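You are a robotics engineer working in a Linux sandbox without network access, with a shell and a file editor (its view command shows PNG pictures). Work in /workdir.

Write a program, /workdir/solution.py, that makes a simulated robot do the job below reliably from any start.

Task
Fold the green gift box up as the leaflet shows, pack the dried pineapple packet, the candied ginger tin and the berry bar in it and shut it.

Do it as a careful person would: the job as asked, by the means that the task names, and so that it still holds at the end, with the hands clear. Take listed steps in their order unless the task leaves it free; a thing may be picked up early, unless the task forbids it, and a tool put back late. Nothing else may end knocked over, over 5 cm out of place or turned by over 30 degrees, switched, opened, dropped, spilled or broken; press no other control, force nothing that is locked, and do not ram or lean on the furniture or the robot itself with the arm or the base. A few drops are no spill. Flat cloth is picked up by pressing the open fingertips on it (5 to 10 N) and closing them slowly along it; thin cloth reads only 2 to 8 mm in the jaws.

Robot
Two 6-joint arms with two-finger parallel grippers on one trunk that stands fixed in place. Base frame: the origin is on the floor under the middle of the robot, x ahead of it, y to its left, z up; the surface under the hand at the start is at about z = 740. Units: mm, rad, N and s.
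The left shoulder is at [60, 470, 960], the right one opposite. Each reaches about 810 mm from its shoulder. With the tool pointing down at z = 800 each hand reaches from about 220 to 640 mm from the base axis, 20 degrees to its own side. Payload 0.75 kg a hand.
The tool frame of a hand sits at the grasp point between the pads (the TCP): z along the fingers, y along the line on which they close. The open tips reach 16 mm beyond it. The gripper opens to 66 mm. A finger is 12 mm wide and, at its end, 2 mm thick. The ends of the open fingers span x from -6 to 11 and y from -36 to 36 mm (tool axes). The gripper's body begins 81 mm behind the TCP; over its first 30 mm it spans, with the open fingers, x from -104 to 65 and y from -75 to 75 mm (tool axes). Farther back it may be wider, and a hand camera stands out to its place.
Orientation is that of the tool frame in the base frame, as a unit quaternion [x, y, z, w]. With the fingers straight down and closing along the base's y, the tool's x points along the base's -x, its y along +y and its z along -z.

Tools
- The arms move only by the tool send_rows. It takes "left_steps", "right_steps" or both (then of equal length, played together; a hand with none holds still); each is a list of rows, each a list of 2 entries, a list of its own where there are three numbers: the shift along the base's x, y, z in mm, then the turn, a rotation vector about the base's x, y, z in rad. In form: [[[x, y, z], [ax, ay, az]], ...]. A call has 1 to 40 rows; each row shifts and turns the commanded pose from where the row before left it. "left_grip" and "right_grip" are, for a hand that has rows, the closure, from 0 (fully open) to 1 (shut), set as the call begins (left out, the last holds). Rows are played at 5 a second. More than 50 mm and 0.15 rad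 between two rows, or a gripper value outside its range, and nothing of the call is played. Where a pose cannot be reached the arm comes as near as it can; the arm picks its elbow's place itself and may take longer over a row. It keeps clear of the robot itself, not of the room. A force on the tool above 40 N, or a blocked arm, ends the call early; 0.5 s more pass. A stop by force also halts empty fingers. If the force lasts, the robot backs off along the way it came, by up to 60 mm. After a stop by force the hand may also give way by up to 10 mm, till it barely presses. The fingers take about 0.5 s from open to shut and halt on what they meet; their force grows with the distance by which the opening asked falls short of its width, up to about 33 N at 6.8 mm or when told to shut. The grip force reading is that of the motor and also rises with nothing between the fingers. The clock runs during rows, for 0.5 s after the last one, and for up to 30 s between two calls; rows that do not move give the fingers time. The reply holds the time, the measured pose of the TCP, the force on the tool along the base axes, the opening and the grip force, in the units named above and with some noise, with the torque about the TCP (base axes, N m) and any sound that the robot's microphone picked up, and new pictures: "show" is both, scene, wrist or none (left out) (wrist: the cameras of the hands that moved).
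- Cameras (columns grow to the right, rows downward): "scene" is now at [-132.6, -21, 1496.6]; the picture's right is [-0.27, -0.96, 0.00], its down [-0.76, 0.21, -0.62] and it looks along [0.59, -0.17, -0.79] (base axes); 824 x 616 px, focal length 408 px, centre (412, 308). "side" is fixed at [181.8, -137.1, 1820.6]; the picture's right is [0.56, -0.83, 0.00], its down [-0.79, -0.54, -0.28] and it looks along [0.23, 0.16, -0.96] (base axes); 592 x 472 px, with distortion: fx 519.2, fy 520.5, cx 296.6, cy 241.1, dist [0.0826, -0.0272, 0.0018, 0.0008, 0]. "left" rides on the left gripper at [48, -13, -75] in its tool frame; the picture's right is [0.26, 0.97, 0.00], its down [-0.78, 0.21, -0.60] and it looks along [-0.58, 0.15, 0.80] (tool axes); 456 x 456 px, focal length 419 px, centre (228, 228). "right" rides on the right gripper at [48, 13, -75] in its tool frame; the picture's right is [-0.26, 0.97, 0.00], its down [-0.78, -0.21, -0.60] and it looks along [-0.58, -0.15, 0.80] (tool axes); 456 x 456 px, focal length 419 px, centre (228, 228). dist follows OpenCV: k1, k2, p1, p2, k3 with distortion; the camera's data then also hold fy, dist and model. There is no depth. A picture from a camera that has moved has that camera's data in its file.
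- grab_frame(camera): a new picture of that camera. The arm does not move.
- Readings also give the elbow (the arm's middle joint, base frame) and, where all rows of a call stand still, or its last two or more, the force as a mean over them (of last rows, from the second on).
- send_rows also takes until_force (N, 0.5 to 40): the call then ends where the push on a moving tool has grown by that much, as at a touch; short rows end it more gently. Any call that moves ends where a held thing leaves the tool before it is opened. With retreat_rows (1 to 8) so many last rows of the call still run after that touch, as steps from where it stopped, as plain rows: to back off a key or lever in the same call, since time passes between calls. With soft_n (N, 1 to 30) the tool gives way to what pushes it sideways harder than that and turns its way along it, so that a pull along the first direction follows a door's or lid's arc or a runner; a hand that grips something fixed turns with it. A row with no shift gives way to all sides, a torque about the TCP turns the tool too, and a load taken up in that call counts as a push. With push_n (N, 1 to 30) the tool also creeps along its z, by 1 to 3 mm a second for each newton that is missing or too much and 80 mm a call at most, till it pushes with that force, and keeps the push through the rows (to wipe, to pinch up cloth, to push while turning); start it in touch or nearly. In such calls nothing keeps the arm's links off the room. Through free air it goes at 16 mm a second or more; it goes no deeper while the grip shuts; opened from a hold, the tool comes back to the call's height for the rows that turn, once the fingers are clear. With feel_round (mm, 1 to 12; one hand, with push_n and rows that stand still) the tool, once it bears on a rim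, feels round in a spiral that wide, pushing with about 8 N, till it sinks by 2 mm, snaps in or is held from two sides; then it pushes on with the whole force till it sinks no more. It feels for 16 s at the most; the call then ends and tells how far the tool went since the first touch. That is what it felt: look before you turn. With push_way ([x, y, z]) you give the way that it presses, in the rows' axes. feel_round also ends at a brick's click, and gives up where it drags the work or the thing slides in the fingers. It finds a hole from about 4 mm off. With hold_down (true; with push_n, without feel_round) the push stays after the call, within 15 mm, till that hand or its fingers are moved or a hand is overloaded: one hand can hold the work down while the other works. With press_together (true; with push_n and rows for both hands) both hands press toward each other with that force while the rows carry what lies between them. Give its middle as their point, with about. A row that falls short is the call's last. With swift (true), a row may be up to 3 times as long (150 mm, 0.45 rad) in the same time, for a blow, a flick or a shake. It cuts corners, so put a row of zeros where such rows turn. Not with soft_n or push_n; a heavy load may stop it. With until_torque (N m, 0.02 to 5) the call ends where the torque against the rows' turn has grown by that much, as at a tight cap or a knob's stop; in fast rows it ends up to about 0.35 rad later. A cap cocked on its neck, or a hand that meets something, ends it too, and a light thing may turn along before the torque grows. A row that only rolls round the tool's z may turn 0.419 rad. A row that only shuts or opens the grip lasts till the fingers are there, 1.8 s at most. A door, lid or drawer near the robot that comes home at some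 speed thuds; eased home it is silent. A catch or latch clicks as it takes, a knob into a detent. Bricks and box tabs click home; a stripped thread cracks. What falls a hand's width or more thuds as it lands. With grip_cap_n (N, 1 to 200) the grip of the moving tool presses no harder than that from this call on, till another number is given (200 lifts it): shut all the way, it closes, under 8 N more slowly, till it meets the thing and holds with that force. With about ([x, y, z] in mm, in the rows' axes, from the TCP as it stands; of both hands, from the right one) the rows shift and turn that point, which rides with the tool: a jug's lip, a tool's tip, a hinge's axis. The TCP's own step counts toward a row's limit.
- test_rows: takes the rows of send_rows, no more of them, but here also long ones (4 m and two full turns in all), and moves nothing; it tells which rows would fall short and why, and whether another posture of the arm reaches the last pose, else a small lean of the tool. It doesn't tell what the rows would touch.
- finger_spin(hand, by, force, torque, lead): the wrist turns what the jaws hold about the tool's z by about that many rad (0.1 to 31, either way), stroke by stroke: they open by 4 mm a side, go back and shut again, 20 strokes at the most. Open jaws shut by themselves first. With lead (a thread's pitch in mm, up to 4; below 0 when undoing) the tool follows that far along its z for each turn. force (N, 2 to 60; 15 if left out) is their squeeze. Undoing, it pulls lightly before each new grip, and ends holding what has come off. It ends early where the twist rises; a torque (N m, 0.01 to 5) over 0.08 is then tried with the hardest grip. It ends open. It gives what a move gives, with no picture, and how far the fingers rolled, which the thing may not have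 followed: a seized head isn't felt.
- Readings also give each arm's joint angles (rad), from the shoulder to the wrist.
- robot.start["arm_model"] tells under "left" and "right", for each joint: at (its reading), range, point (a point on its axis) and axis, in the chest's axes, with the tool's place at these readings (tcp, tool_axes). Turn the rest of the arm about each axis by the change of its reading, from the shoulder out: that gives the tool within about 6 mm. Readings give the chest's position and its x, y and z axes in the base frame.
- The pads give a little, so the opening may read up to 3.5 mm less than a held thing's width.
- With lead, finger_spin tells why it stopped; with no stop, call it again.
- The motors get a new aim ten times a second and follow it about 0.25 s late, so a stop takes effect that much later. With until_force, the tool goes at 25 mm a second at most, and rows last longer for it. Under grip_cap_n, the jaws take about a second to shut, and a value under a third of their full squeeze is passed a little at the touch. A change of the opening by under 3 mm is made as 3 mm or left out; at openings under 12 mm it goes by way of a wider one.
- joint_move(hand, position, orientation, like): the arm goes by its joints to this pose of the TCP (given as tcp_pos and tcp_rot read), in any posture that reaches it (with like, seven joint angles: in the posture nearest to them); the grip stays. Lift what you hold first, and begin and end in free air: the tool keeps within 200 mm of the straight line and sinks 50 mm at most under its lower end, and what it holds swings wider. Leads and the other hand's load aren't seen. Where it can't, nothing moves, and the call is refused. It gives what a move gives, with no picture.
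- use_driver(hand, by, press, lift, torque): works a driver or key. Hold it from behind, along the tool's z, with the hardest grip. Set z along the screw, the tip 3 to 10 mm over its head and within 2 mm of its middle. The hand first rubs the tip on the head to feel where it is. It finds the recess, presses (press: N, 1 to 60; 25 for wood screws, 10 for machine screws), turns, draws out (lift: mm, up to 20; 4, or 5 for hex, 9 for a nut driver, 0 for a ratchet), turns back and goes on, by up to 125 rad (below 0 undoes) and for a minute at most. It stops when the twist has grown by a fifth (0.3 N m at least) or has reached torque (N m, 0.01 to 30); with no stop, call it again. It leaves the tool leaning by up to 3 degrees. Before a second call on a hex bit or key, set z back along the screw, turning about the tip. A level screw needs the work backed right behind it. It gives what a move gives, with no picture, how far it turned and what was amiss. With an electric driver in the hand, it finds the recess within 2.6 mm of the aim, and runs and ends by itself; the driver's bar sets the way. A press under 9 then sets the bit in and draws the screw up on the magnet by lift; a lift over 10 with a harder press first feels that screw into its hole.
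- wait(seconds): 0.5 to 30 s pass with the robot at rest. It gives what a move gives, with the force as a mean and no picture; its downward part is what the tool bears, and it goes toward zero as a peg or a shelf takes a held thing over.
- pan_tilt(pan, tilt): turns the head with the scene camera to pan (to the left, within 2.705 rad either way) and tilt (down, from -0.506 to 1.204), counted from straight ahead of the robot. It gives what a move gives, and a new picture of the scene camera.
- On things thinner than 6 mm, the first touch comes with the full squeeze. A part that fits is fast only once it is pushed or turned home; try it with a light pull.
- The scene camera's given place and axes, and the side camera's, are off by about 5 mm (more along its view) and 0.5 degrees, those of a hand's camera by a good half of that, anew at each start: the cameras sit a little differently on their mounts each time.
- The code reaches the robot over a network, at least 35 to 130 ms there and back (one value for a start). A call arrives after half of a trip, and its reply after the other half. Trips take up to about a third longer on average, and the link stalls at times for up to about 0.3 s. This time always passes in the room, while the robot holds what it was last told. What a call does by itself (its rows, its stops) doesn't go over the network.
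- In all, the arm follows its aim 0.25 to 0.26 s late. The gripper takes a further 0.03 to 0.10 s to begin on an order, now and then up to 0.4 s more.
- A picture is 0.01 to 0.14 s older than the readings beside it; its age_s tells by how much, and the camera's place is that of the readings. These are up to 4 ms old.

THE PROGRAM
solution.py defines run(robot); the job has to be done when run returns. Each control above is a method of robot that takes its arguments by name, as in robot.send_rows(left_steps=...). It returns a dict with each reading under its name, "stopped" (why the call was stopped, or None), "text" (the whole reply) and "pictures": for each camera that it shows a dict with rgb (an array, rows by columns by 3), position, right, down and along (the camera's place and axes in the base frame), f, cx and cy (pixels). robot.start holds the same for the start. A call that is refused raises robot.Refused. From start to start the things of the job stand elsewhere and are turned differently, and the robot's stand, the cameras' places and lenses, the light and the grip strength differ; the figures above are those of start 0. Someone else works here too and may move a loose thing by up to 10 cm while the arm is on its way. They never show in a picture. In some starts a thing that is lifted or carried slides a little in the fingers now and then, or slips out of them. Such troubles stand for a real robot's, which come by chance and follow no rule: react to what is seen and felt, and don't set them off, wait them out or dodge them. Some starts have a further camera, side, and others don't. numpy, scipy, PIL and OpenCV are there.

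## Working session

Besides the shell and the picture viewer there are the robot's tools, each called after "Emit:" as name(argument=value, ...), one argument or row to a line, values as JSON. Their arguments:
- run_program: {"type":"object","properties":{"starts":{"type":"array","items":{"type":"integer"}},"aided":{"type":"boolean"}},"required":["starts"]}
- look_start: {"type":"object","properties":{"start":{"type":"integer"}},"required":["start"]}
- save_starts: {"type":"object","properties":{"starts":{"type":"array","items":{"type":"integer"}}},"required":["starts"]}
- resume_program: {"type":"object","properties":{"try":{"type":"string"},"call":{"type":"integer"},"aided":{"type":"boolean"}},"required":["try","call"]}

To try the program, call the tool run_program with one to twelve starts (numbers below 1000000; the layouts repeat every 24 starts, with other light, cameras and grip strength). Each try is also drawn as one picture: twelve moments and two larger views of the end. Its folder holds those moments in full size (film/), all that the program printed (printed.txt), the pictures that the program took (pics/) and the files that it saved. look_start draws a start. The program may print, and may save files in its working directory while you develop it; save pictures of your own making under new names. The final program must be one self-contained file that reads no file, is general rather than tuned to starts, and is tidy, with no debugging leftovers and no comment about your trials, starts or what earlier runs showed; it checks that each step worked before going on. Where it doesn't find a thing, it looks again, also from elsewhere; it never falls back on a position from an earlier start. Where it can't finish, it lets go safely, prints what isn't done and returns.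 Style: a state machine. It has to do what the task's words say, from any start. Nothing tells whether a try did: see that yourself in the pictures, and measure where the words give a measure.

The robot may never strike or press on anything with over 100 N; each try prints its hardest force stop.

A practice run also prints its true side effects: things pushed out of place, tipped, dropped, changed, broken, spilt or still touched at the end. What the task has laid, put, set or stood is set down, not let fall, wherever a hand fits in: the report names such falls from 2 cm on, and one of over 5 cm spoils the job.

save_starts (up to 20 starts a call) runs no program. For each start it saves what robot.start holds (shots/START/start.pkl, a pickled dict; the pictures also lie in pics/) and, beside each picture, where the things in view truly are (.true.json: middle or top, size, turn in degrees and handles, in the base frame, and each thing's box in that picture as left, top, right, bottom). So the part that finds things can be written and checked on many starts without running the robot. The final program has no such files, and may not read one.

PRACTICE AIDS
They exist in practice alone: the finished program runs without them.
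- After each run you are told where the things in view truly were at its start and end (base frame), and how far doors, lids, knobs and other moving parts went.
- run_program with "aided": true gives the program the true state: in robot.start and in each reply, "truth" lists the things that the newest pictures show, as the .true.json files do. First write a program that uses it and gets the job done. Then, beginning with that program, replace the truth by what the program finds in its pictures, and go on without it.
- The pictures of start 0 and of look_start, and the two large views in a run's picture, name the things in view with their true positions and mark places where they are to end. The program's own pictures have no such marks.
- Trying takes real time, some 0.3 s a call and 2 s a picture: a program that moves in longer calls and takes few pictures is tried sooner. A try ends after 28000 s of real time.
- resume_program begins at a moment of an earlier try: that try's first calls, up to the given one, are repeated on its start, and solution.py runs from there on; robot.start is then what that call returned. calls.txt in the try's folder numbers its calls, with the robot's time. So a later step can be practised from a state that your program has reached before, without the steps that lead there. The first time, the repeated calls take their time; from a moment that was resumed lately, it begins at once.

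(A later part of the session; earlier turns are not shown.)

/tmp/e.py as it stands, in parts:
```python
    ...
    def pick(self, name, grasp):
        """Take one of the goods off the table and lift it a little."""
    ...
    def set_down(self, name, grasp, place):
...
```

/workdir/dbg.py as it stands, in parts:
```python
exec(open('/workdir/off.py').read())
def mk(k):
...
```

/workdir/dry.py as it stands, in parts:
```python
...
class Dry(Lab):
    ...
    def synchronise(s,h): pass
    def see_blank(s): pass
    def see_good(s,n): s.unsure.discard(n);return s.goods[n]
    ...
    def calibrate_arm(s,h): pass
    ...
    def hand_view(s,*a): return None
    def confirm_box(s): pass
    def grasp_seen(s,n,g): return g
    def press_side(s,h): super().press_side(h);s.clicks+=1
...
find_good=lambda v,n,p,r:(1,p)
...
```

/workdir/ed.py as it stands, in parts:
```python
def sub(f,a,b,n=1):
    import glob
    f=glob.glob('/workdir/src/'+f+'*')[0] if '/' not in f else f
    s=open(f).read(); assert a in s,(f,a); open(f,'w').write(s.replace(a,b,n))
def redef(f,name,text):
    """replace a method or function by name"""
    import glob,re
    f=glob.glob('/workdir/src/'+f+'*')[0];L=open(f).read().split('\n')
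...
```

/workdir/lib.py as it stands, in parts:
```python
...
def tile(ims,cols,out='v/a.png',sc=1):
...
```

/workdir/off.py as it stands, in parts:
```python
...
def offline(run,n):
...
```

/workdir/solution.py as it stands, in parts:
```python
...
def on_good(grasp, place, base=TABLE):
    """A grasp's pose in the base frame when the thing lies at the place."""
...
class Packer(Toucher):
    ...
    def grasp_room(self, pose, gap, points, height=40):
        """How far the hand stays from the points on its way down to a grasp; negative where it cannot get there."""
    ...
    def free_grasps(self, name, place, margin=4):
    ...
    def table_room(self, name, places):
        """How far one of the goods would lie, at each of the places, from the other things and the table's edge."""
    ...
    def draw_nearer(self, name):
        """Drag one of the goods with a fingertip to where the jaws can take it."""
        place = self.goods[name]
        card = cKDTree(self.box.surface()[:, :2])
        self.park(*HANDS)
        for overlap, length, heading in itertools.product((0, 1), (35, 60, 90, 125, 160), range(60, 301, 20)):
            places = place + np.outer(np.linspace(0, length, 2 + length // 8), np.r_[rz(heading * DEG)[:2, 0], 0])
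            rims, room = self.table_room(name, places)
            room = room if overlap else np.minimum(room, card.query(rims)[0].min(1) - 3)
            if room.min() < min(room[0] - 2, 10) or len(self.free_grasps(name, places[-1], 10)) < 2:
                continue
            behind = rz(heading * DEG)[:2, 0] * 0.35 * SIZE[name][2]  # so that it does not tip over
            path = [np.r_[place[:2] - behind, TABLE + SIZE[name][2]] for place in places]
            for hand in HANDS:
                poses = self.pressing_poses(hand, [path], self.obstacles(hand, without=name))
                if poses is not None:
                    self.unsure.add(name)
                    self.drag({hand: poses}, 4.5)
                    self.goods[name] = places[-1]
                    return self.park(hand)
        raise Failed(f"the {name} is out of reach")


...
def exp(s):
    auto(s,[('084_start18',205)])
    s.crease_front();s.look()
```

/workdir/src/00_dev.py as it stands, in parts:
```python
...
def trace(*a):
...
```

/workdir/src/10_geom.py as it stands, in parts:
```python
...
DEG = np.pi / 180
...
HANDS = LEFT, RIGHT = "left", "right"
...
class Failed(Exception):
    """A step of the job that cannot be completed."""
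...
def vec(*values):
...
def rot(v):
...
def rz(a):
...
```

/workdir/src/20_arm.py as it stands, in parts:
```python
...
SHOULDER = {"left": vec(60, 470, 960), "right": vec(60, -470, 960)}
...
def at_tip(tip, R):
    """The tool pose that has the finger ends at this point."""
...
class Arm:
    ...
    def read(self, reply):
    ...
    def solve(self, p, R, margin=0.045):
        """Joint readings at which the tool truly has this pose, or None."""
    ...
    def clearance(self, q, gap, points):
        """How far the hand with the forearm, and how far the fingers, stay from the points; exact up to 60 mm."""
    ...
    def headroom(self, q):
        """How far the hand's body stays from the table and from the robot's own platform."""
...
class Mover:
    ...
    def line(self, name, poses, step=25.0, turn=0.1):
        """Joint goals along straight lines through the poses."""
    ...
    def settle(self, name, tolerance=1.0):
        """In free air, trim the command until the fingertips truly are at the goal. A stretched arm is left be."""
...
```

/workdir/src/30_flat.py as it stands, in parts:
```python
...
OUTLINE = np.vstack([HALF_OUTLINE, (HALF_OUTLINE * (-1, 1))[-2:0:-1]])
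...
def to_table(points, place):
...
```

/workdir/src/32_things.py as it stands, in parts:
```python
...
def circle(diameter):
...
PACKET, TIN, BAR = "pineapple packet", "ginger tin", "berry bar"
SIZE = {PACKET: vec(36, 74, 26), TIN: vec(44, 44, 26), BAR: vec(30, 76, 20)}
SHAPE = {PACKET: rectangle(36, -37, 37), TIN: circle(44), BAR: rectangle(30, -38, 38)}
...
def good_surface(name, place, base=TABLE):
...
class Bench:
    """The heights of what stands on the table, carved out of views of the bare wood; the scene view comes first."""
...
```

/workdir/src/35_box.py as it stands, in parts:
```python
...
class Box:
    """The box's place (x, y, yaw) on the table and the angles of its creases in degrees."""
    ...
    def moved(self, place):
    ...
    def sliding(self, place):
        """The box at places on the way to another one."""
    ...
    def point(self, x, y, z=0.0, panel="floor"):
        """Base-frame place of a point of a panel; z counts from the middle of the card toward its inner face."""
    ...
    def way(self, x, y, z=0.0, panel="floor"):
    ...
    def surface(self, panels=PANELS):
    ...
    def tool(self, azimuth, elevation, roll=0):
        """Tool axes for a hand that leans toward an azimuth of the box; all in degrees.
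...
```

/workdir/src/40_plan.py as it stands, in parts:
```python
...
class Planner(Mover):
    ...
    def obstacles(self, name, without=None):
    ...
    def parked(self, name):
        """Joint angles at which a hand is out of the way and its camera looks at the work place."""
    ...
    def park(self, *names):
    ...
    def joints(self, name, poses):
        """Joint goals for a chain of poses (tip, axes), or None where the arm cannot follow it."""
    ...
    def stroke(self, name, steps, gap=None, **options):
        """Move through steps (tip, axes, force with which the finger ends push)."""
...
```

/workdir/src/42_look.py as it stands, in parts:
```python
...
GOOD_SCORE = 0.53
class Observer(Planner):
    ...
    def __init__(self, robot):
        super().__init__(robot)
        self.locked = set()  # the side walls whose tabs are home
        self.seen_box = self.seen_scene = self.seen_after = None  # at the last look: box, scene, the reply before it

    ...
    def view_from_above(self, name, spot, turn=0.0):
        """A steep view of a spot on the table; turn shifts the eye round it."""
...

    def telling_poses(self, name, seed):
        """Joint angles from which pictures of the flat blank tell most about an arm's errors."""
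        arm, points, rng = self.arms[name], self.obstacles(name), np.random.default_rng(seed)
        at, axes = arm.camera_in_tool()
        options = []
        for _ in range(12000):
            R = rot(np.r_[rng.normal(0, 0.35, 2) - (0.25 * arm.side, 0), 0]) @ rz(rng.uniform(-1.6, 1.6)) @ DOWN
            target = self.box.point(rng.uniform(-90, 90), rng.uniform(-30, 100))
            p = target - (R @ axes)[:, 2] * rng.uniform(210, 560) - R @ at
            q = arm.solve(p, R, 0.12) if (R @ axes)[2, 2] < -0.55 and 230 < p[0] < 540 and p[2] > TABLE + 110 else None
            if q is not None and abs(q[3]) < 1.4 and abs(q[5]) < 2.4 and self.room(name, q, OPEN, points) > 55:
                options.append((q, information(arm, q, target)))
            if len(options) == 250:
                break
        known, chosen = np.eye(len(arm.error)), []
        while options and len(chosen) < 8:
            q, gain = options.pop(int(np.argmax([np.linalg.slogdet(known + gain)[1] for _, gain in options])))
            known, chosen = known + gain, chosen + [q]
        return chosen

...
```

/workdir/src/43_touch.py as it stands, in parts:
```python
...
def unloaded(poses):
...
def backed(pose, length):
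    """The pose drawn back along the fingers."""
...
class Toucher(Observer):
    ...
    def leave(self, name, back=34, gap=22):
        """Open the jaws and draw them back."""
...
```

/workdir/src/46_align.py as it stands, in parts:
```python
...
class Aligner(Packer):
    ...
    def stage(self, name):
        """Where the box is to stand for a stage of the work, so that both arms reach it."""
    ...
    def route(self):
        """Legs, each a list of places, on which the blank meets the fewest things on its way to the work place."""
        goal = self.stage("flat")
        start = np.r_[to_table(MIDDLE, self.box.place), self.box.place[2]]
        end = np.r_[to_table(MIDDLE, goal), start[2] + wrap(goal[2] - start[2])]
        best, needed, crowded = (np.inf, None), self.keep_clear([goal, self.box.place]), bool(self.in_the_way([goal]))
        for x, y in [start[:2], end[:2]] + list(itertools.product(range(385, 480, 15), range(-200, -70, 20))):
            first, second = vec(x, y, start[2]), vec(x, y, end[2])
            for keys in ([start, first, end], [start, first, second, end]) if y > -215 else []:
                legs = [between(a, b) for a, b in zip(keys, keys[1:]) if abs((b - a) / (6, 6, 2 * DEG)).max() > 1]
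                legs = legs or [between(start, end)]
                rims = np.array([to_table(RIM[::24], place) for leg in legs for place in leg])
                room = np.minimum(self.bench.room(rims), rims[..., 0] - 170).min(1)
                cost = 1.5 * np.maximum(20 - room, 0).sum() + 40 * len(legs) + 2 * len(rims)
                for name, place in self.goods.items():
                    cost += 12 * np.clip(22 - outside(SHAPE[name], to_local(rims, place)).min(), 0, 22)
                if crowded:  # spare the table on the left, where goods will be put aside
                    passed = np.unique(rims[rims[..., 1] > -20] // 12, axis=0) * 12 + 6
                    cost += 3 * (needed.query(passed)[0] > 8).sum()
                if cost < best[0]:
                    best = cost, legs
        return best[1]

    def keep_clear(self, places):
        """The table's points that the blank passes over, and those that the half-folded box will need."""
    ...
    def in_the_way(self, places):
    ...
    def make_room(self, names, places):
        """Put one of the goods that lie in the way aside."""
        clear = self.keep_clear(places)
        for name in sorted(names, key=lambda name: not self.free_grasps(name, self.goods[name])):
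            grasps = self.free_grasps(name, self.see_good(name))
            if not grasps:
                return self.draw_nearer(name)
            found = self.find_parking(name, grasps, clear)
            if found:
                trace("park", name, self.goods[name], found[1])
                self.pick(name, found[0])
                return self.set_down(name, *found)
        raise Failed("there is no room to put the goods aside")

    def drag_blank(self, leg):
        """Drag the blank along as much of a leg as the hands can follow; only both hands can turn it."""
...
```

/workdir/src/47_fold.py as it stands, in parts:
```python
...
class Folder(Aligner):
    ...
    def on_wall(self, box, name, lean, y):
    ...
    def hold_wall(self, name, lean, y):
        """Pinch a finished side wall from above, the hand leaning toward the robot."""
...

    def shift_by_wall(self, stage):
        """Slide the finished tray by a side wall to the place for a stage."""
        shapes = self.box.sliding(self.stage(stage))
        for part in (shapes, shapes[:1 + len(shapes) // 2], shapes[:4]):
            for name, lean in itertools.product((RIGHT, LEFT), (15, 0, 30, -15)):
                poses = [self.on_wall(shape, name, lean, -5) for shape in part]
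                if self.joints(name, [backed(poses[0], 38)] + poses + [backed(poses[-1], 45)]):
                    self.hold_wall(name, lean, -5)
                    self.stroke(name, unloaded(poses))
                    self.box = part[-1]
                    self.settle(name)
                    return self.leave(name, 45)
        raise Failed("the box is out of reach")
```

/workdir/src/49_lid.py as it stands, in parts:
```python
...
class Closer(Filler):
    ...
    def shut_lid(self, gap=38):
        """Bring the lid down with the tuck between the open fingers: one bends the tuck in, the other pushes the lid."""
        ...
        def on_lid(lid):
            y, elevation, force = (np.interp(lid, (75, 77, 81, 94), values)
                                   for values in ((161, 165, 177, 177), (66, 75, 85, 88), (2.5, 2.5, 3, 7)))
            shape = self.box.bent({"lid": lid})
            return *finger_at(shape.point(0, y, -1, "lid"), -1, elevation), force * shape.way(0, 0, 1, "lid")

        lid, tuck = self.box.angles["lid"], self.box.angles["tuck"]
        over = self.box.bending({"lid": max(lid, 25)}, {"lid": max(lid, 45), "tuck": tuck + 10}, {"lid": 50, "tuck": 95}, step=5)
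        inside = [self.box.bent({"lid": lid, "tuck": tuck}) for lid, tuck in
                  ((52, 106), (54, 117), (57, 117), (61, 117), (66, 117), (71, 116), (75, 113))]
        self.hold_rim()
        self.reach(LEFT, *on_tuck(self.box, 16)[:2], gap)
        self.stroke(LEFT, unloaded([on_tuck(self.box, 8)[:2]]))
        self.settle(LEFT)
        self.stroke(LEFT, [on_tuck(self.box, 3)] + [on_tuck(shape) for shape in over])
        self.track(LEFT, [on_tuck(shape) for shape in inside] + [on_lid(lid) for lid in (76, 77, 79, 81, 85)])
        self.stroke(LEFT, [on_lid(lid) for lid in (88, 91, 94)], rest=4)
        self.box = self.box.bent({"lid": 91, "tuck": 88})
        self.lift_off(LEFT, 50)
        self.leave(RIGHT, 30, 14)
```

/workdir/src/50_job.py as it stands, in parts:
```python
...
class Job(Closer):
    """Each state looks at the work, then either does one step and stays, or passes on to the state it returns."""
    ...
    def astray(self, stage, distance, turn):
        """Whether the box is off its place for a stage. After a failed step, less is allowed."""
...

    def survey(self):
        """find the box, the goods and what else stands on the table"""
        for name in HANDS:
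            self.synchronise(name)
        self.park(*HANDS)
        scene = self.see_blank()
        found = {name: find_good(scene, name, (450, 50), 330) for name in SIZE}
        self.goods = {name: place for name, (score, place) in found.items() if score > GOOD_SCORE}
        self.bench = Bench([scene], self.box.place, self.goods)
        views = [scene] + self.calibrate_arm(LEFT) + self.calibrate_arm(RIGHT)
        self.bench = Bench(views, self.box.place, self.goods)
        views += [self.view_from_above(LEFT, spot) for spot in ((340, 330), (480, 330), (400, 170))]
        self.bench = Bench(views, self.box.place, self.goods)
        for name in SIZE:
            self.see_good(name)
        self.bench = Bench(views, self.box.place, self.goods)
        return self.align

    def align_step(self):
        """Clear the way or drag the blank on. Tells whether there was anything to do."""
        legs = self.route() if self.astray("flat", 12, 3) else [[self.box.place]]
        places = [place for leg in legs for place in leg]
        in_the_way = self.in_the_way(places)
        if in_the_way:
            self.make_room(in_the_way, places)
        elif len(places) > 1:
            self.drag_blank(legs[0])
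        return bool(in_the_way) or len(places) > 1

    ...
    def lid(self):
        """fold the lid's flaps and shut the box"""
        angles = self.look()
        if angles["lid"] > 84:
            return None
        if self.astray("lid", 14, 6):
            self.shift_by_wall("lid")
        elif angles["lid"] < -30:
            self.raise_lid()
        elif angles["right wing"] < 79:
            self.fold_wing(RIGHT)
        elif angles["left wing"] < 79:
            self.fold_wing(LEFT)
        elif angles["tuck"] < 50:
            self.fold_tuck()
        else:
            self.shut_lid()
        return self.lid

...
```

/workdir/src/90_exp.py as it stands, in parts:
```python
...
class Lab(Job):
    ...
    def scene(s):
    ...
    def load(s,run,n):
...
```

```bash
cd /workdir; python3 - <<'E'
exec(open('/workdir/ed.py').read())
redef('47','shift_by_wall','''
    def shift_by_wall(self, stage):
        """Slide the finished tray by a side wall to the place for a stage."""
        shapes = self.box.sliding(self.stage(stage))
        lid = self.box.surface(("lid", "tuck", "left wing", "right wing"))
        for part in (shapes, shapes[:1 + len(shapes) // 2], shapes[:4]):
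            for name, pinch in itertools.product((RIGHT, LEFT), ((15, -5), (0, -5), (30, -5), (-15, -5), (45, -18), (55, -28))):
                poses = [self.on_wall(shape, name, *pinch) for shape in part]
                goals = self.joints(name, [backed(poses[0], 38)] + poses + [backed(poses[-1], 45)])
                if goals and min(min(self.arms[name].clearance(q, 24, lid)) for q in goals[:2]) > 4:
                    self.hold_wall(name, *pinch)
                    self.stroke(name, unloaded(poses))
                    self.box = part[-1]
                    self.settle(name)
                    return self.leave(name, 45)
        raise Failed("the box is out of reach")
''')
sub('50','''        if self.astray("lid", 14, 6):''','''        if self.astray("lid", *((14, 6) if angles["tuck"] < 50 else (30, 15))):''')
s=open('dry.py').read()
s=s.replace("    def confirm_box(s): pass","    def confirm_box(s): pass\n    def scene(s): pass")
open('dry.py','w').write(s)
E
time OMP_NUM_THREADS=1 python3 dry.py -v 078_start22 2>&1 | cut -c1-200 | tail -30; cat drymap.py | head -30; cat src/32_things.py
```

```text
holder [564.   216.     0.03] true []
STEP make_room call 0
FAILED there is no room to put the goods aside ['make_room']

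exec(open('/workdir/lib.py').read())
LAY=pickle.load(open('/workdir/layouts.pkl','rb'))
def mp(k):
    d=pickle.load(open('/tmp/dry/end%d.pkl'%k,'rb'));b=Bench.__new__(Bench);b.__dict__.update(LAY[k][0]);im=np.full((340,470,3),255,np.uint8)
    P=lambda p:np.int32(np.column_stack([(480-p[:,1])*.6,(740-p[:,0])*.6]))
    for (u,v),z in zip(P(b.points),b.points[:,2]): cv2.circle(im,(u,v),2,[int(max(0,220-(z-740)*1.5))]*3,-1)
    cv2.polylines(im,[P(to_table(OUTLINE,LAY[k][1]))],True,(200,200,255))
    B=Box(*d['box'])
    for n in PANELS: cv2.polylines(im,[P(B.outline(n))],True,(0,150,0))
    for n,c in ((PACKET,(220,180,0)),(TIN,(255,100,0)),(BAR,(200,0,100))):
        cv2.polylines(im,[P(to_table(SHAPE[n],LAY[k][2][n]))],True,c)
        if n in d['goods']: cv2.fillPoly(im,[P(to_table(SHAPE[n],d['goods'][n]))],c)
    cv2.circle(im,P(SHOULDER[LEFT][None])[0],int(585*.6),(0,0,255));cv2.line(im,P(vec(b.near_edge,500)[None])[0],P(vec(b.near_edge,-500)[None])[0],(0,0,0))
    cv2.putText(im,str(k),(5,20),0,.7,(255,0,0),2);return im
tile([mp(int(k)) for k in sys.argv[1:]],3)


# ---------------------------------------------------------------- the goods and the bench

def rectangle(width, low, high):
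    return np.array([(width / 2, low), (width / 2, high), (-width / 2, high), (-width / 2, low)])


def circle(diameter):
    return diameter / 2 * np.array([rz(a)[:2, 0] for a in np.arange(24) * np.pi / 12])


PACKET, TIN, BAR = "pineapple packet", "ginger tin", "berry bar"
SIZE = {PACKET: vec(36, 74, 26), TIN: vec(44, 44, 26), BAR: vec(30, 76, 20)}
SHAPE = {PACKET: rectangle(36, -37, 37), TIN: circle(44), BAR: rectangle(30, -38, 38)}
SIDE_COLOUR = {PACKET: (130, 100, 15), TIN: (110, 78, 48), BAR: (120, 28, 28)}
TOP_PATCHES = {
    PACKET: [(SHAPE[PACKET], (205, 170, 35)), (rectangle(36, 17, 37), (60, 130, 70))],
    TIN: [(SHAPE[TIN], (200, 190, 180)), (circle(38), (200, 70, 35)), (circle(22), (205, 110, 75))],
    BAR: [(SHAPE[BAR], (215, 200, 170)), (rectangle(28, -30, 30), (175, 40, 50)), (rectangle(8, -26, 26), (195, 115, 110))]}


def hues(rgb):
    """Colour features that light of another strength or cast only shifts."""
    level = np.log(np.float32(rgb) + 20)
    return np.stack([level[..., 0] - level[..., 1], level[..., 1] - level[..., 2], 0.7 * level[..., 1]], -1)


def draw_good(name, yaw, foot, ground, glare, scale, half):
    """One of the goods as a map of its top's level shows it; foot is where its bottom then seems to be."""
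    drawing = np.full((4 * half + 2, 4 * half + 2, 3), ground, np.uint8)
    layers = [(SHAPE[name], vec(*SIDE_COLOUR[name]), foot * depth) for depth in (1, 0.66, 0.33)]
    layers += [(shape, colour + glare * (235 - vec(*colour)), (0, 0)) for shape, colour in TOP_PATCHES[name]]
    for shape, colour, shift in layers:
        corners = to_table(shape, np.r_[shift, yaw]) * 2 / scale + 2 * half + 0.5
        cv2.fillPoly(drawing, [np.int32(np.round(corners * 16))],
                     (colour * (ground.max() / 160) ** 0.7).tolist(), cv2.LINE_AA, 4)
    return cv2.GaussianBlur(cv2.resize(drawing, (2 * half + 1,) * 2, interpolation=cv2.INTER_AREA), (0, 0), 0.8)


def match_good(view, name, middle, radius, scale, yaws, base):
    """Best score and place (x, y, yaw) of one of the goods, lying flat within the radius of the middle."""
    height = SIZE[name][2]
    half, reach = int((SIZE[name][1] / 2 + 10) / scale), int((radius + SIZE[name][1] / 2 + 10) / scale)
    top = view.from_above(view.image, middle - reach * scale, (2 * reach + 1,) * 2, scale, base + height)
    seen = (top.max(2) > 60) | (np.ptp(top, axis=2) > 20)
    best = 0.0, np.r_[middle, 0]
    if seen.mean() < 0.05:
        return best
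    ground = np.median(top[seen], axis=0)
    top[~seen] = ground
    noise = np.random.default_rng(0).normal(0, 0.04, top.shape).astype(np.float32)
    features, foot = hues(top) + noise, (view.at[:2] - middle) * height / (view.at[2] - base)
    for yaw in [0.0] if name == TIN else yaws:
        for glare in (0, 0.35):
            drawing = hues(draw_good(name, yaw, foot, ground, glare, scale, half))
            _, score, _, where = cv2.minMaxLoc(cv2.matchTemplate(features, drawing, cv2.TM_CCOEFF_NORMED))
            if score > best[0]:
                best = score, np.r_[middle + (np.array(where) + half - reach) * scale, yaw]
    return best


def find_good(view, name, middle, radius, base=TABLE):
    """Search for one of the goods, first coarsely, then finely. Gives the score and the place."""
    _, place = match_good(view, name, np.array(middle[:2], float), radius, 2.5, np.arange(0, 360, 15) * DEG, base)
    _, place = match_good(view, name, place[:2], 20, 2.0, np.arange(0, 360, 10) * DEG, base)
    return match_good(view, name, place[:2], 5, 0.8, place[2] + np.arange(-9, 10, 1.5) * DEG, base)


def good_surface(name, place, base=TABLE):
    outline = to_table(along_polygon(SHAPE[name], 5)[0], place)
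    rings = [(outline, z) for z in np.linspace(0, SIZE[name][2], 4)] + [((outline + place[:2]) / 2, SIZE[name][2])]
    return np.vstack([np.column_stack([ring, np.full(len(ring), base + z)]) for ring, z in rings])


# The wooden parts holder with its steel posts, which mirror the table: blocks counted from its purple marker.
HOLDER_BLOCKS = np.array([[(-115, -50, 0), (85, 50, 24)], [(45, -50, 0), (85, 50, 36)], [(-102, -12, 0), (2, 12, 58)],
                          [(59, -34, 0), (73, -20, 180)], [(59, 20, 0), (73, 34, 180)]], float)


class Bench:
    """The heights of what stands on the table, carved out of views of the bare wood; the scene view comes first."""

    CELL, CORNER, CELLS = 6.0, vec(170, -660), (100, 205)
    LEVELS = np.arange(4, 90, 8.0)

    def __init__(self, views, blank, goods):
        x, y = np.meshgrid(*(self.CORNER[k] + self.CELL * np.arange(self.CELLS[k]) for k in (0, 1)))
        self.cells = np.dstack([x, y])
        solid = np.ones((len(self.LEVELS),) + x.shape, bool)
        for view in views:
            bare = view.bare_mask(blank)
            for level, z in zip(solid, self.LEVELS):
                level &= self.mapped(view, bare, z) < 128
        profile = np.log(np.median(self.mapped(views[0], views[0].image[..., 0], 0)[40:180], axis=0) + 10)
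        self.near_edge = x[0, 1 + np.argmax(profile[2:40] - profile[:38])]
        solid &= x > self.near_edge + 2 * self.CELL
        from_goods = np.min([x + 999] + [outside(SHAPE[name], to_local(self.cells, place)) for name, place in goods.items()], axis=0)
        solid &= from_goods > 14
        solid[3:] &= np.cumprod(solid[3:], axis=0) > 0
        self.height = (solid * (self.LEVELS[:, None, None] + 6)).max(0)
        self.height = cv2.morphologyEx(self.height, cv2.MORPH_OPEN, np.ones((3, 3)))
        self.height[(self.height > 0) & (from_goods > 36) & self.red_cells(views)] = self.LEVELS[-1] + 6
        self.holder = self.find_holder(views)
        for low, high in HOLDER_BLOCKS if self.holder is not None else []:
            local = to_local(self.cells, self.holder)
            inside = ((local > low[:2] - 3) & (local < high[:2] + 3)).all(2)
            self.height[inside] = np.maximum(self.height[inside], high[2])
        taken = np.uint8(self.height == 0)
        self.free = self.CELL * (cv2.distanceTransform(taken, cv2.DIST_L2, 5) - 0.5)
        lowest = cv2.erode(self.height, np.ones((3, 3)))
        sparse = np.indices(x.shape).sum(0) % 2 == 0
        self.points = np.vstack([
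            np.column_stack([x[shown], y[shown], TABLE + np.minimum(z, self.height[shown])])
            for z in np.arange(10, 210, 12) for shown in [(self.height > z - 12) & (self.height > 0) & (lowest <= z) & sparse]])

    def mapped(self, view, image, z):
        return view.from_above(image, self.CORNER, self.CELLS, self.CELL, TABLE + z)

    def steep(self, view):
        """The cells that a view looks down on."""
        return np.linalg.norm(self.cells - view.at[:2], axis=2) < 1.3 * (view.at[2] - TABLE)

    def red_cells(self, views):
        """Where the red float stands. Its stem is too thin to be carved, so all of it counts as tall."""
        votes = sum(self.steep(view) * self.mapped(view, np.float32(view.greenness < -0.36), 12) for view in views)
        return cv2.dilate(np.uint8(votes > 1.5), np.ones((3, 3))) > 0

    def find_holder(self, views):
        """Place of the holder's purple marker, with x pointing away from its green and yellow ones; or None."""
        votes = 0
        for view in views:
            red, green, blue = np.moveaxis(view.image / (view.image.sum(2, keepdims=True) + 30), 2, 0)
            shades = np.dstack([np.minimum(red, blue) - green - 0.01, green - red, np.minimum(green - 2.2 * blue, green - 0.7 * red)])
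            votes += (view.from_above(shades.clip(0, 0.06), self.CORNER, 3 * np.array(self.CELLS), 2, TABLE + 46)
                      * np.kron(self.steep(view), np.ones((3, 3)))[..., None])
        purple, green, yellow = np.moveaxis(cv2.GaussianBlur(votes, (0, 0), 3), 2, 0)
        v, u = np.unravel_index(np.argsort(purple, axis=None)[-1500:], purple.shape)
        spots, yaws = np.column_stack([u, v])[:, None], np.arange(0, 360, 2) * DEG
        back = -np.column_stack([np.cos(yaws), np.sin(yaws)])
        row = sample(purple, spots) ** 2 * sample(green, spots + 25 * back).clip(0, 0.12) * sample(yellow, spots + 50 * back)
        spot, yaw = np.unravel_index(np.argmax(row), row.shape)
        return np.r_[self.CORNER + 2 * spots[spot, 0], yaws[yaw]] if row.max() ** 0.25 > 0.006 else None

    def room(self, points):
        """How far points of the table's top lie from the nearest thing on it."""
        return sample(self.free, (np.asarray(points)[..., :2] - self.CORNER) / self.CELL)
real	0m4.631s
user	0m4.366s
sys	0m0.167s
```

```bash
cd /workdir; cat > /tmp/m22.py <<'E'
import sys
exec(open('/workdir/lib.py').read())
c=pickle.load(open('/tmp/dry/lay_078_start22.pkl','rb'))
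st=pickle.load(open('/workdir/shots/12/start.pkl','rb'))
class F: start=st
s=Job(F());s.bench=Bench.__new__(Bench);s.bench.__dict__.update(c[0]);s.box=Box(c[1]);s.goods=dict(c[2])
for h in HANDS: s.arms[h].q=s.arms[h].goal=s.parked(h)
b=s.bench;im=np.full((700,950,3),255,np.uint8)
P=lambda p:np.int32(np.column_stack([(480-p[:,1]),(800-p[:,0])]))
for (u,v),z in zip(P(b.points),b.points[:,2]): cv2.circle(im,(u,v),3,[int(max(0,220-(z-740)*1.5))]*3,-1)
legs=s.route()
for l in legs: cv2.polylines(im,[P(to_table(OUTLINE,l[-1]))],True,(150,150,255))
cv2.polylines(im,[P(to_table(OUTLINE,s.box.place))],True,(0,150,0))
for n,col in ((PACKET,(220,180,0)),(TIN,(255,100,0)),(BAR,(200,0,100))): cv2.fillPoly(im,[P(to_table(SHAPE[n],s.goods[n]))],col)
cv2.circle(im,P(SHOULDER[LEFT][None])[0],585,(0,0,255));cv2.line(im,P(vec(b.near_edge,500)[None])[0],P(vec(b.near_edge,-500)[None])[0],(0,0,0))
print(b.near_edge,s.goods,s.in_the_way([p for l in legs for p in l]),s.stage('flat'))
tile([im],1)
E
python3 /tmp/m22.py
```

```text
308.0 {'pineapple packet': array([393.8 , -59.5 ,   2.94]), 'ginger tin': array([528.3,  98.7,   0. ]), 'berry bar': array([621.6 , 108.3 ,   0.03])} ['pineapple packet'] [400.   -85.    -1.57]
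```

View /workdir/v/a.png

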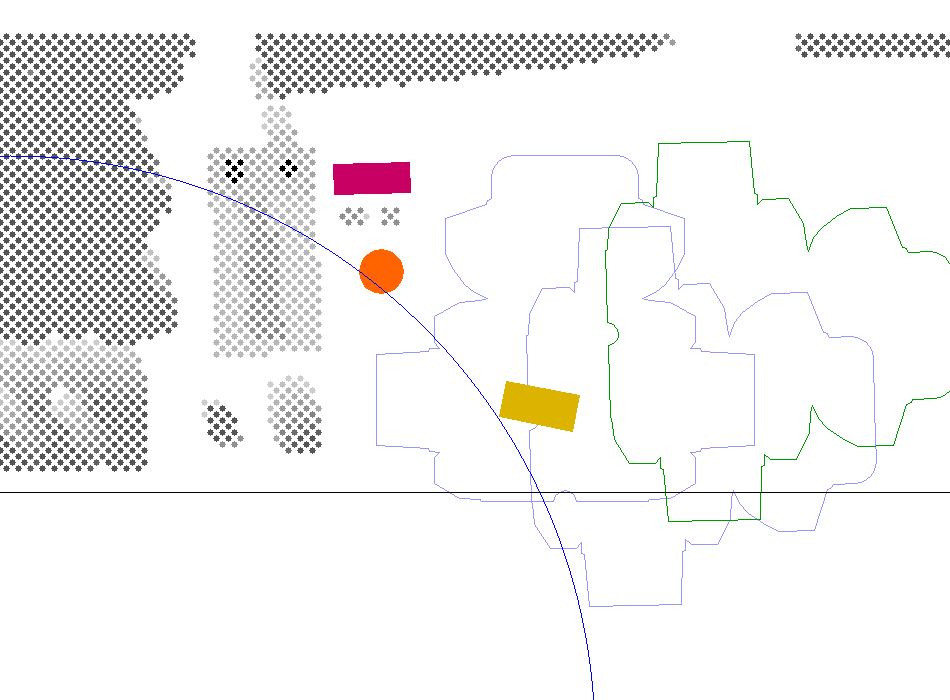

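```bash
cd /workdir; python3 - <<'E'
exec(open('/workdir/ed.py').read())
redef('44','find_parking','''
    def find_parking(self, name, grasps, keep_clear, graze):
        """A grasp and a place for one of the goods, away from the points on the table that have to stay clear.

        With graze, and if there is no other place, it may lie so that the card brushes it."""
        points = self.obstacles(LEFT, without=name)
        places = np.array(list(itertools.product(range(236, 620, 8), range(0, 380, 8), np.arange(0, 360, 30) * DEG)))
        places = places[(self.bench.room(places) > 18) & (keep_clear.query(places[:, :2])[0] > 16)]
        if not len(places):
            return None
        rims, room = self.table_room(name, places)
        distance = keep_clear.query(rims)[0]
        clear = distance.min(1) - 4 - 30 * (distance < 5).mean(1)
        cost = 0.25 * np.maximum(np.linalg.norm(places[:, :2] - SHOULDER[LEFT][:2], axis=1), 540)
        cost -= np.minimum(np.minimum(room + 4, clear), 26)
        for tried in self.spots_tried:
            cost += 12 * (np.linalg.norm(places[:, :2] - tried, axis=1) < 35)
        for spare, least in [(10, 10), (4, 4)] + [(4, -14)] * graze:
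            for place in places[[k for k in np.argsort(cost) if room[k] + 4 > spare and clear[k] > least][:1000]]:
                for grasp in grasps[:6] + grasps[-2:]:
                    if self.grasp_room(on_good(grasp, place), grasp.gap, points, 75) > 0.7 * spare:
                        self.spots_tried.append(place[:2])
                        return grasp, place
        return None
''')
redef('46','in_the_way','')
redef('46','make_room','''
    def make_room(self, places):
        """Put one of the goods that lie in the blank's way aside. Tells whether there was any to be moved."""
        clear, blocked = self.keep_clear(places), False
        for name in sorted(self.in_the_way(clear), key=lambda name: not self.free_grasps(name, self.goods[name])):
            grasps = self.free_grasps(name, self.see_good(name))
            if not grasps:
                self.draw_nearer(name)
                return True
            squarely = bool(clear.query(self.goods[name][:2])[0] < 11)
            found = self.find_parking(name, grasps, clear, squarely)
            if found:
                trace("park", name, self.goods[name], found[1])
                self.pick(name, found[0])
                self.set_down(name, *found)
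                return True
            blocked |= squarely
        if blocked:
            raise Failed("there is no room to put the goods aside")
        return False

    def in_the_way(self, clear):
        return [name for name, place in self.goods.items() if clear.query(good_surface(name, place)[:, :2])[0].min() < 7]
''')
sub('46','''        best, needed, crowded = (np.inf, None), self.keep_clear([goal, self.box.place]), bool(self.in_the_way([goal]))
''','''        best, needed, crowded = (np.inf, None), self.keep_clear([goal, self.box.place]), self.in_the_way(self.keep_clear([goal]))
''')
redef('50','align_step','''
    def align_step(self):
        """Clear the way or drag the blank on. Tells whether there was anything to do."""
        legs = self.route() if self.astray("flat", 12, 3) else []
        if self.make_room([place for leg in legs for place in leg] or [self.box.place]):
            return True
        if legs:
            self.drag_blank(legs[0])
        return bool(legs)
''')
E
time OMP_NUM_THREADS=1 python3 dry.py -v 078_start22 2>&1 | cut -c1-200 | grep -v "^  take\|^  pinch\|^drag" | head -60
```

```text
STEP make_room call 0
park pineapple packet [393.8  -59.5    2.94] [476.   128.     1.57]
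STEP make_room call 9
park pineapple packet [476.   128.     1.57] [324. 296.   0.]
STEP make_room call 18
STEP drag_blank call 18
STEP make_room call 23
STEP drag_blank call 23
STEP make_room call 32
STEP drag_blank call 32
STEP make_room call 41
STEP scoop_wing call 41
STEP raise_wing call 52
STEP crease_front call 61
STEP raise_back call 76
STEP raise_front call 90
STEP shift_by_front call 99
STEP fold_ear right back call 107
STEP fold_ear right front call 121
STEP fold_ear left back call 135
STEP fold_ear left front call 149
STEP crease_side right call 163
STEP fold_side right call 173
STEP press_side right call 211
STEP crease_side left call 215
STEP fold_side left call 225
   NEAR 230 left {'things': 0}
   NEAR 231 left {'things': 0}
STEP press_side left call 262
STEP shift_by_wall fill call 266
STEP pack pineapple packet call 275
STEP pack ginger tin call 286
STEP pack berry bar call 297
STEP draw_nearer berry bar call 297
FAILED the berry bar is out of reach ['draw_nearer']

real	0m31.376s
user	0m31.208s
sys	0m0.164s
```

```bash
cd /workdir; python3 - <<'E'
import json,glob
seen={}
for f in glob.glob('/workdir/shots/22/pics/*.true.json'):
    d=json.load(open(f)); d=d if isinstance(d,list) else d.get('things',d)
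    for t in d: seen[(t['name'],tuple(t.get('centre',t.get('top',()))))]=t.get('size')
for k,v in seen.items():
    if 'green' not in k[0]: print(k,v)
E
sed -n 1,75p src/30_flat.py; cat off.py
```

```text
('dried pineapple packet', (384.0, -49.0, 753.0)) [36.0, 74.0, 26.0]
('candied ginger tin', (518.0, 109.0, 753.0)) [44.0, 44.0, 26.0]
('berry bar', (612.0, 119.0, 750.0)) [30.0, 76.0, 20.0]
('filler cap', (380.0, 190.0, 749.0)) [36.0, 36.0, 18.0]
('chard marker', (465.0, 225.0, 775.0)) [24.0, 3.0, 46.0]
('level float', (375.0, 265.0, 781.0)) [25.0, 25.0, 82.0]

# ---------------------------------------------------------------- the flat blank

CARD = 1.5
# Right half of the blank's outline. Box frame: origin under the middle of the floor, y toward the lid.
HALF_OUTLINE = np.array([
    (0, -90.2), (3.9, -91.1), (5.9, -92), (9.3, -95.4), (11.2, -101), (83.5, -101), (84.8, -99.5), (105.4, -98),
    (130.3, -83.6), (130.2, -57.4), (125.1, -52), (135.4, -51.9), (136.7, -48.9), (189, -45.8), (189, 45.8),
    (136.7, 48.9), (135.4, 51.9), (125.1, 52), (130.2, 57.4), (130.2, 83.5), (105.4, 97.9), (84.8, 99.5),
    (77.1, 101.8), (90.6, 107.1), (100.6, 115.8), (111.2, 130.4), (119.2, 145.2), (119.2, 181.2), (78.5, 195.5),
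    (77.1, 199.9), (73.4, 201.1), (73.2, 224.3), (71.4, 231.8), (66.9, 238.4), (60.6, 242.9), (52.9, 245), (0, 245)])
OUTLINE = np.vstack([HALF_OUTLINE, (HALF_OUTLINE * (-1, 1))[-2:0:-1]])


def along_polygon(corners, step):
    """Evenly spread points on a counter-clockwise polygon, and the outward normals there."""
    points, normals = [], []
    for a, b in zip(corners, np.roll(corners, -1, axis=0)):
        n = max(1, int(np.linalg.norm(b - a) / step))
        points.append(a + np.outer((np.arange(n) + 0.5) / n, b - a))
        normals.append(np.tile(unit((b[1] - a[1], a[0] - b[0])), (n, 1)))
    return np.vstack(points), np.vstack(normals)


RIM, RIM_NORMALS = along_polygon(OUTLINE, 0.5)
RIM_TREE = cKDTree(RIM)


class View:
    """A picture with the pose of the camera that took it."""

    def __init__(self, picture, pose=None):
        self.picture = picture
        self.at, self.axes = pose or picture_pose(picture)
        self.f, self.centre = picture["f"], vec(picture["cx"], picture["cy"]) - 0.5
        self.image = cv2.GaussianBlur(picture["rgb"].astype(np.float32), (0, 0), 0.8)
        red, green = self.image[..., 0], self.image[..., 1]
        self.greenness = (green - red) / (green + red + 20)

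    def project(self, points):
        local = (np.asarray(points, float) - self.at) @ self.axes
        return local[..., :2] / np.maximum(local[..., 2:], 1) * self.f + self.centre

    def rays(self, pixels):
        return np.column_stack([(pixels - self.centre) / self.f, np.ones(len(pixels))])

    def on_level(self, pixels, z, pose=None):
        """Where the pixels' rays meet the level z, and their depths there."""
        at, axes = pose or (self.at, self.axes)
        rays = self.rays(pixels) @ axes.T
        depth = (z - at[2]) / np.minimum(rays[:, 2], -1e-3)
        return at[:2] + rays[:, :2] * depth[:, None], depth

    def from_above(self, image, corner, size, scale, z):
        """The image on the level z, as a map whose rows run along y and whose columns run along x."""
        x, y = np.meshgrid(corner[0] + scale * np.arange(size[0]), corner[1] + scale * np.arange(size[1]))
        pixels = self.project(np.dstack([x, y, np.full(x.shape, z)])).astype(np.float32)
        return cv2.remap(image, pixels[..., 0], pixels[..., 1], cv2.INTER_LINEAR)

    def card_mask(self):
        mask = (self.greenness > 0.08) & (self.image[..., 1] > 1.12 * self.image[..., 2])
        return cv2.morphologyEx(mask.astype(np.uint8), cv2.MORPH_OPEN, np.ones((3, 3)))

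    def wood_mask(self):
        mask = (self.greenness < -0.04) & (self.image[..., 0] > 1.3 * self.image[..., 2]) & (self.image[..., 0] > 55)
        return cv2.morphologyEx(mask.astype(np.uint8), cv2.MORPH_OPEN, np.ones((3, 3)))

    def bare_mask(self, blank):
        """Pixels that show the bare table or the flat blank on it."""
        warmth, wood = np.log((self.image[..., 0] + 20) / (self.image[..., 2] + 20)), self.wood_mask() > 0
        bare = np.zeros(wood.shape, np.uint8)
        if wood.mean() > 0.1:
            bare = wood & (abs(warmth - np.percentile(warmth[wood], 75)) < 0.25)
            bare &= abs(self.greenness - np.percentile(self.greenness[wood], 35)) < 0.09
            bare = cv2.erode(np.uint8(bare) * 255, np.ones((3, 3)))
# offline Lab from a saved state
import sys,os,pickle,time
_a=sys.argv;sys.argv=['x'];exec(open('/workdir/dry.py').read().split('find_good=lambda')[0]);sys.argv=_a
def offline(run,n):
    s=Dry(Fake());_OUT[0]=None;s.load(run,n);return s
def benchmap(s,extra=None):
    b=s.bench;im=np.full((400,760,3),255,np.uint8)
    P=lambda p:np.int32(np.column_stack([(560-p[:,1])*.62,(780-p[:,0])*.62]))
    for (u,v),z in zip(P(b.points),b.points[:,2]): cv2.circle(im,(u,v),2,[int(max(0,220-(z-740)*1.5))]*3,-1)
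    for n in PANELS: cv2.polylines(im,[P(s.box.outline(n))],True,(0,150,0))
    for n,c in ((PACKET,(220,180,0)),(TIN,(255,100,0)),(BAR,(200,0,100))):
        if n in s.goods: cv2.fillPoly(im,[P(to_table(SHAPE[n],s.goods[n]))],c)
    if extra is not None:
        for u,v in P(extra): cv2.circle(im,(u,v),1,(0,0,255),-1)
    cv2.line(im,P(vec(b.near_edge,500)[None])[0],P(vec(b.near_edge,-500)[None])[0],(0,0,0));return im
import json
def load_pic(path):
    d=json.load(open(path[:-4]+'.json'));d['rgb']=cv2.imread(path)[...,::-1].copy();return d
def survey_views(run):
    n=min(int(f.split('_')[-1][:-4]) for f in glob.glob('/workdir/runs/%s/state_*'%run));s=offline(run,n);V=[]
    for f in sorted(glob.glob('/workdir/runs/%s/pics/*.png'%run)):
        k,c=os.path.basename(f)[:-4].split('_')
        if 0<int(k)<=n and c!='side':
            p=load_pic(f);V.append(View(p,None if c=='scene' else s.arms[c].camera(p)))
    return s,V
```

```bash
cd /workdir; sed -n 76,82p src/30_flat.py; python3 - <<'E'
exec(open('/workdir/ed.py').read())
sub('42','''        self.seen_box = self.seen_scene''','''        self.views = []      # those that the map of the bench is made of
        self.found = None    # the places in which the blank and the goods were first found
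        self.seen_box = self.seen_scene''')
sub('42','''    def telling_poses(''','''    def map_bench(self, views):
        """Add views to the map of what stands on the table."""
        self.views += views
        self.bench = Bench(self.views, *self.found)

    def telling_poses(''')
redef('50','survey','''
    def survey(self):
        """find the box, the goods and what else stands on the table"""
        for name in HANDS:
            self.synchronise(name)
        self.park(*HANDS)
        self.views = [self.see_blank()]
        matches = {name: find_good(self.views[0], name, (450, 50), 330) for name in SIZE}
        self.goods = {name: place for name, (score, place) in matches.items() if score > GOOD_SCORE}
        self.found = self.box.place, dict(self.goods)
        self.map_bench([])
        self.map_bench(self.calibrate_arm(LEFT) + self.calibrate_arm(RIGHT))
        self.map_bench([self.view_from_above(LEFT, spot) for spot in ((340, 330), (480, 330), (400, 170))])
        for name in SIZE:
            self.see_good(name)
        self.found = self.box.place, dict(self.goods)
        self.map_bench([])
        return self.align
''')
sub('44','''        card = cKDTree(self.box.surface()[:, :2])
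''','''        card = cKDTree(self.box.surface()[:, :2])
        self.map_bench([self.view_from_above(LEFT, place, turn) for turn in (-0.8, 0, 0.8)])
''')
sub('90','''    def scene(s):''','''    def map_bench(s,views):
        if s.found is not None: super().map_bench(views)
    def scene(s):''')
s=open('dry.py').read()
s=s.replace("    def confirm_box(s): pass","    def confirm_box(s): pass\n    def view_from_above(s,*a): pass")
open('dry.py','w').write(s)
import pickle,numpy as np,cv2
c=pickle.load(open('/tmp/dry/lay_078_start22.pkl','rb'));b=c[0]
m=(abs(b['cells'][...,0]-585)<18)&(abs(b['cells'][...,1]-110)<40);b['height'][m]=0
b['free']=6*(cv2.distanceTransform(np.uint8(b['height']==0),cv2.DIST_L2,5)-.5);p=b['points'];b['points']=p[~((abs(p[:,0]-585)<18)&(abs(p[:,1]-110)<40))]
pickle.dump(c,open('/tmp/dry/lay_078_start22.pkl','wb'))
E
time OMP_NUM_THREADS=1 python3 dry.py -v 078_start22 2>&1 | cut -c1-200 | grep -v "^  take\|^  pinch\|^drag" | tail -14
```

```text
        rim = np.column_stack([to_table((RIM + 10 * RIM_NORMALS)[::8], blank), np.full(len(RIM[::8]), TABLE)])
        return cv2.fillConvexPoly(bare, cv2.convexHull(np.int32(self.project(rim))), 255)

    def card_border(self):
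        """Sub-pixel points where green card meets the wooden table."""
        contours = [c[:, 0] for c in cv2.findContours(self.card_mask(), cv2.RETR_EXTERNAL, cv2.CHAIN_APPROX_NONE)[0]
                    if len(c) > 60]
STEP shift_by_wall fill call 257
STEP pack pineapple packet call 266
STEP pack ginger tin call 277
STEP pack berry bar call 288
STEP draw_nearer berry bar call 288
STEP pack berry bar call 293
STEP shift_by_wall lid call 304
STEP raise_lid call 313
STEP fold_wing right call 325
STEP fold_wing left call 343
STEP fold_tuck call 361
STEP shut_lid call 379
FAILED the left arm cannot follow a stroke to [342.  38. 798.] ['shut_lid', 'track', 'stroke']

real	0m28.215s
user	0m28.116s
sys	0m0.092s
```

```bash
cd /workdir; cat > /tmp/q.py <<'E'
exec(open('/workdir/off.py').read())
for run,n in (('084_start0',720),('084_start3',626),('084_start9',632),('084_start18',821)):
    s=offline(run,n);print(run,s.box.place,s.arms[LEFT].error[:9])
    st=s.stroke
    def stroke(name,steps,*a,**k):
        if name==LEFT:
            arm=s.arms[name];g=[arm.solve(*at_tip(t,R),margin=-.5) for t,R,_ in steps]
            if run=='084_start0' or g[-1] is None: print(steps[-1][0],g[-1], round(arm.headroom(g[-1])) if g[-1] is not None else '')
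        st(name,steps,*a,**k)
    s.stroke=stroke
    try: s.shut_lid()
    except BaseException as e: print(repr(e))
E
python3 /tmp/q.py 2>&1 | tail -40
```

```text
084_start0 [374.31  49.61  -1.6 ] [-0.01 -0.01  0.   -0.01 -0.02 -0.02  3.39  8.7  -0.09]
STEP shut_lid call 720
[459.49  47.02 915.24] [-0.86  0.56  1.24  0.14  0.98 -2.41] 177
[357.41  50.13 840.56] [-0.92  0.55  1.49 -0.1   0.94 -2.39] 109
[359.97  50.05 834.76] [-0.92  0.56  1.49 -0.1   0.92 -2.38] 110
[363.26  49.95 829.49] [-0.91  0.59  1.46 -0.13  0.95 -2.36] 117
[361.36  50.01 826.07] [-0.93  0.57  1.51 -0.08  0.88 -2.4 ] 108
[359.11  50.08 821.35] [-0.95  0.55  1.57  0.    0.79 -2.46] 98
[356.77  50.15 815.26] [-0.99  0.53  1.63  0.13  0.7  -2.58] 85
[354.47  50.22 809.09] [-1.03  0.53  1.7   0.3   0.61 -2.75] 73
[351.92  50.3  804.17] [-1.07  0.52  1.75  0.52  0.55 -2.96] 63
[351.25  50.32 804.26] [-1.04  0.53  1.71  0.34  0.59 -2.78] 69
[348.56  50.4  805.22] [-1.02  0.54  1.68  0.18  0.64 -2.64] 75
[341.78  50.6  806.17] [-0.99  0.54  1.64  0.05  0.71 -2.53] 78
[335.11  50.81 806.72] [-0.97  0.55  1.61 -0.06  0.78 -2.45] 82
[334.09  50.84 801.84] [-0.97  0.57  1.6  -0.08  0.79 -2.43] 82
[333.14  50.87 790.7 ] [-0.96  0.6   1.59 -0.13  0.79 -2.4 ] 85
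[333.14  50.87 840.7 ] [-0.96  0.51  1.55 -0.11  0.92 -2.42] 88
084_start3 [367.01  41.63  -1.58] [-0.03 -0.   -0.02  0.08  0.02 -0.04  3.06 -2.55 -2.91]
STEP shut_lid call 626
084_start9 [377.22  46.77  -1.59] [-0.02  0.01 -0.    0.03  0.01  0.   16.72  1.22 -2.31]
STEP shut_lid call 632
FAILED the left arm cannot follow a stroke to [355.  47. 804.] ['shut_lid', 'track', 'stroke', 'stroke']
KeyboardInterrupt()
084_start18 [373.32  42.86  -1.58] [ 0.03  0.01 -0.01 -0.05  0.04 -0.05  3.28 -1.97 -2.21]
STEP shut_lid call 821
```

```bash
cd /workdir; python3 - <<'E'
exec(open('/workdir/ed.py').read())
sub('49','''np.interp(lid, (75, 77, 81, 94), values)
                                   for values in ((161, 165, 177, 177), (66, 75, 85, 88), (2.5, 2.5, 3, 7)))''','''np.interp(lid, (75, 77, 81, 94), values)
                                   for values in ((161, 165, 177, 177), (72, 77, 85, 88), (2.5, 2.5, 3, 7)))''')
sub('49','(66, 117), (71, 116), (75, 113))]','(66, 117), (70, 115))]')
sub('49','for lid in (76, 77, 79, 81, 85)]','for lid in (73, 75, 77, 79, 81, 85)]')
E
cat > /tmp/q.py <<'E'
exec(open('/workdir/off.py').read())
s=offline('084_start0',720);arm=s.arms[LEFT];arm.error[:]=0
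for lean in (82,78,72,66):
  for dx,dy,dyaw in ((0,0,0),(0,0,10),(0,0,-10),(20,0,0),(-20,0,0),(0,20,0),(0,-20,0)):
    b=Box((368+dx,38+dy,(-90+dyaw)*DEG));R=rot(b.way(1,0)*19*DEG)@b.tool(180,lean)@rz(np.pi)
    q=arm.solve(*at_tip(b.point(0,-24,65),R),margin=-.5);print(lean,dx,dy,dyaw,q,round(arm.headroom(q)))
E
python3 /tmp/q.py 2>&1 | tail -40
```

```text
82 0 0 0 [-1.08  0.56  1.64  0.35  0.69 -2.87] 66
82 0 0 10 [-1.1   0.59  1.57  0.39  0.78 -3.08] 61
82 0 0 -10 [-1.05  0.53  1.69  0.27  0.62 -2.62] 67
82 20 0 0 [-1.04  0.59  1.59  0.33  0.7  -2.81] 86
82 -20 0 0 [-1.12  0.54  1.68  0.37  0.68 -2.93] 50
82 0 20 0 [-1.06  0.51  1.72  0.36  0.65 -2.86] 66
82 0 -20 0 [-1.1   0.61  1.54  0.34  0.74 -2.87] 66
78 0 0 0 [-1.06  0.53  1.7   0.32  0.59 -2.84] 66
78 0 0 10 [-1.09  0.56  1.64  0.4   0.67 -3.08] 61
78 0 0 -10 [-1.02  0.51  1.74  0.2   0.53 -2.54] 69
78 20 0 0 [-1.02  0.56  1.65  0.29  0.6  -2.77] 86
78 -20 0 0 [-1.1   0.51  1.74  0.35  0.58 -2.9 ] 50
78 0 20 0 [-1.04  0.49  1.78  0.33  0.55 -2.83] 66
78 0 -20 0 [-1.08  0.58  1.61  0.32  0.63 -2.84] 66
72 0 0 0 [-1.03  0.5   1.78  0.26  0.43 -2.76] 66
72 0 0 10 [-1.07  0.52  1.74  0.41  0.5  -3.09] 61
72 0 0 -10 [-0.99  0.49  1.81  0.03  0.4  -2.35] 72
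72 20 0 0 [-0.99  0.52  1.73  0.21  0.45 -2.68] 86
72 -20 0 0 [-1.07  0.47  1.83  0.31  0.42 -2.85] 50
72 0 20 0 [-1.01  0.46  1.86  0.25  0.39 -2.74] 66
72 0 -20 0 [-1.05  0.54  1.7   0.26  0.47 -2.78] 66
66 0 0 0 [-1.    0.48  1.86  0.11  0.28 -2.59] 67
66 0 0 10 [-1.05  0.49  1.83  0.44  0.34 -3.11] 62
66 0 0 -10 [-0.94  0.47  1.87 -0.3   0.29 -2.  ] 75
66 20 0 0 [-0.96  0.5   1.81  0.03  0.3  -2.49] 87
66 -20 0 0 [-1.04  0.45  1.91  0.2   0.26 -2.72] 51
66 0 20 0 [-0.97  0.44  1.93  0.07  0.24 -2.53] 67
66 0 -20 0 [-1.02  0.52  1.78  0.14  0.32 -2.64] 67
```

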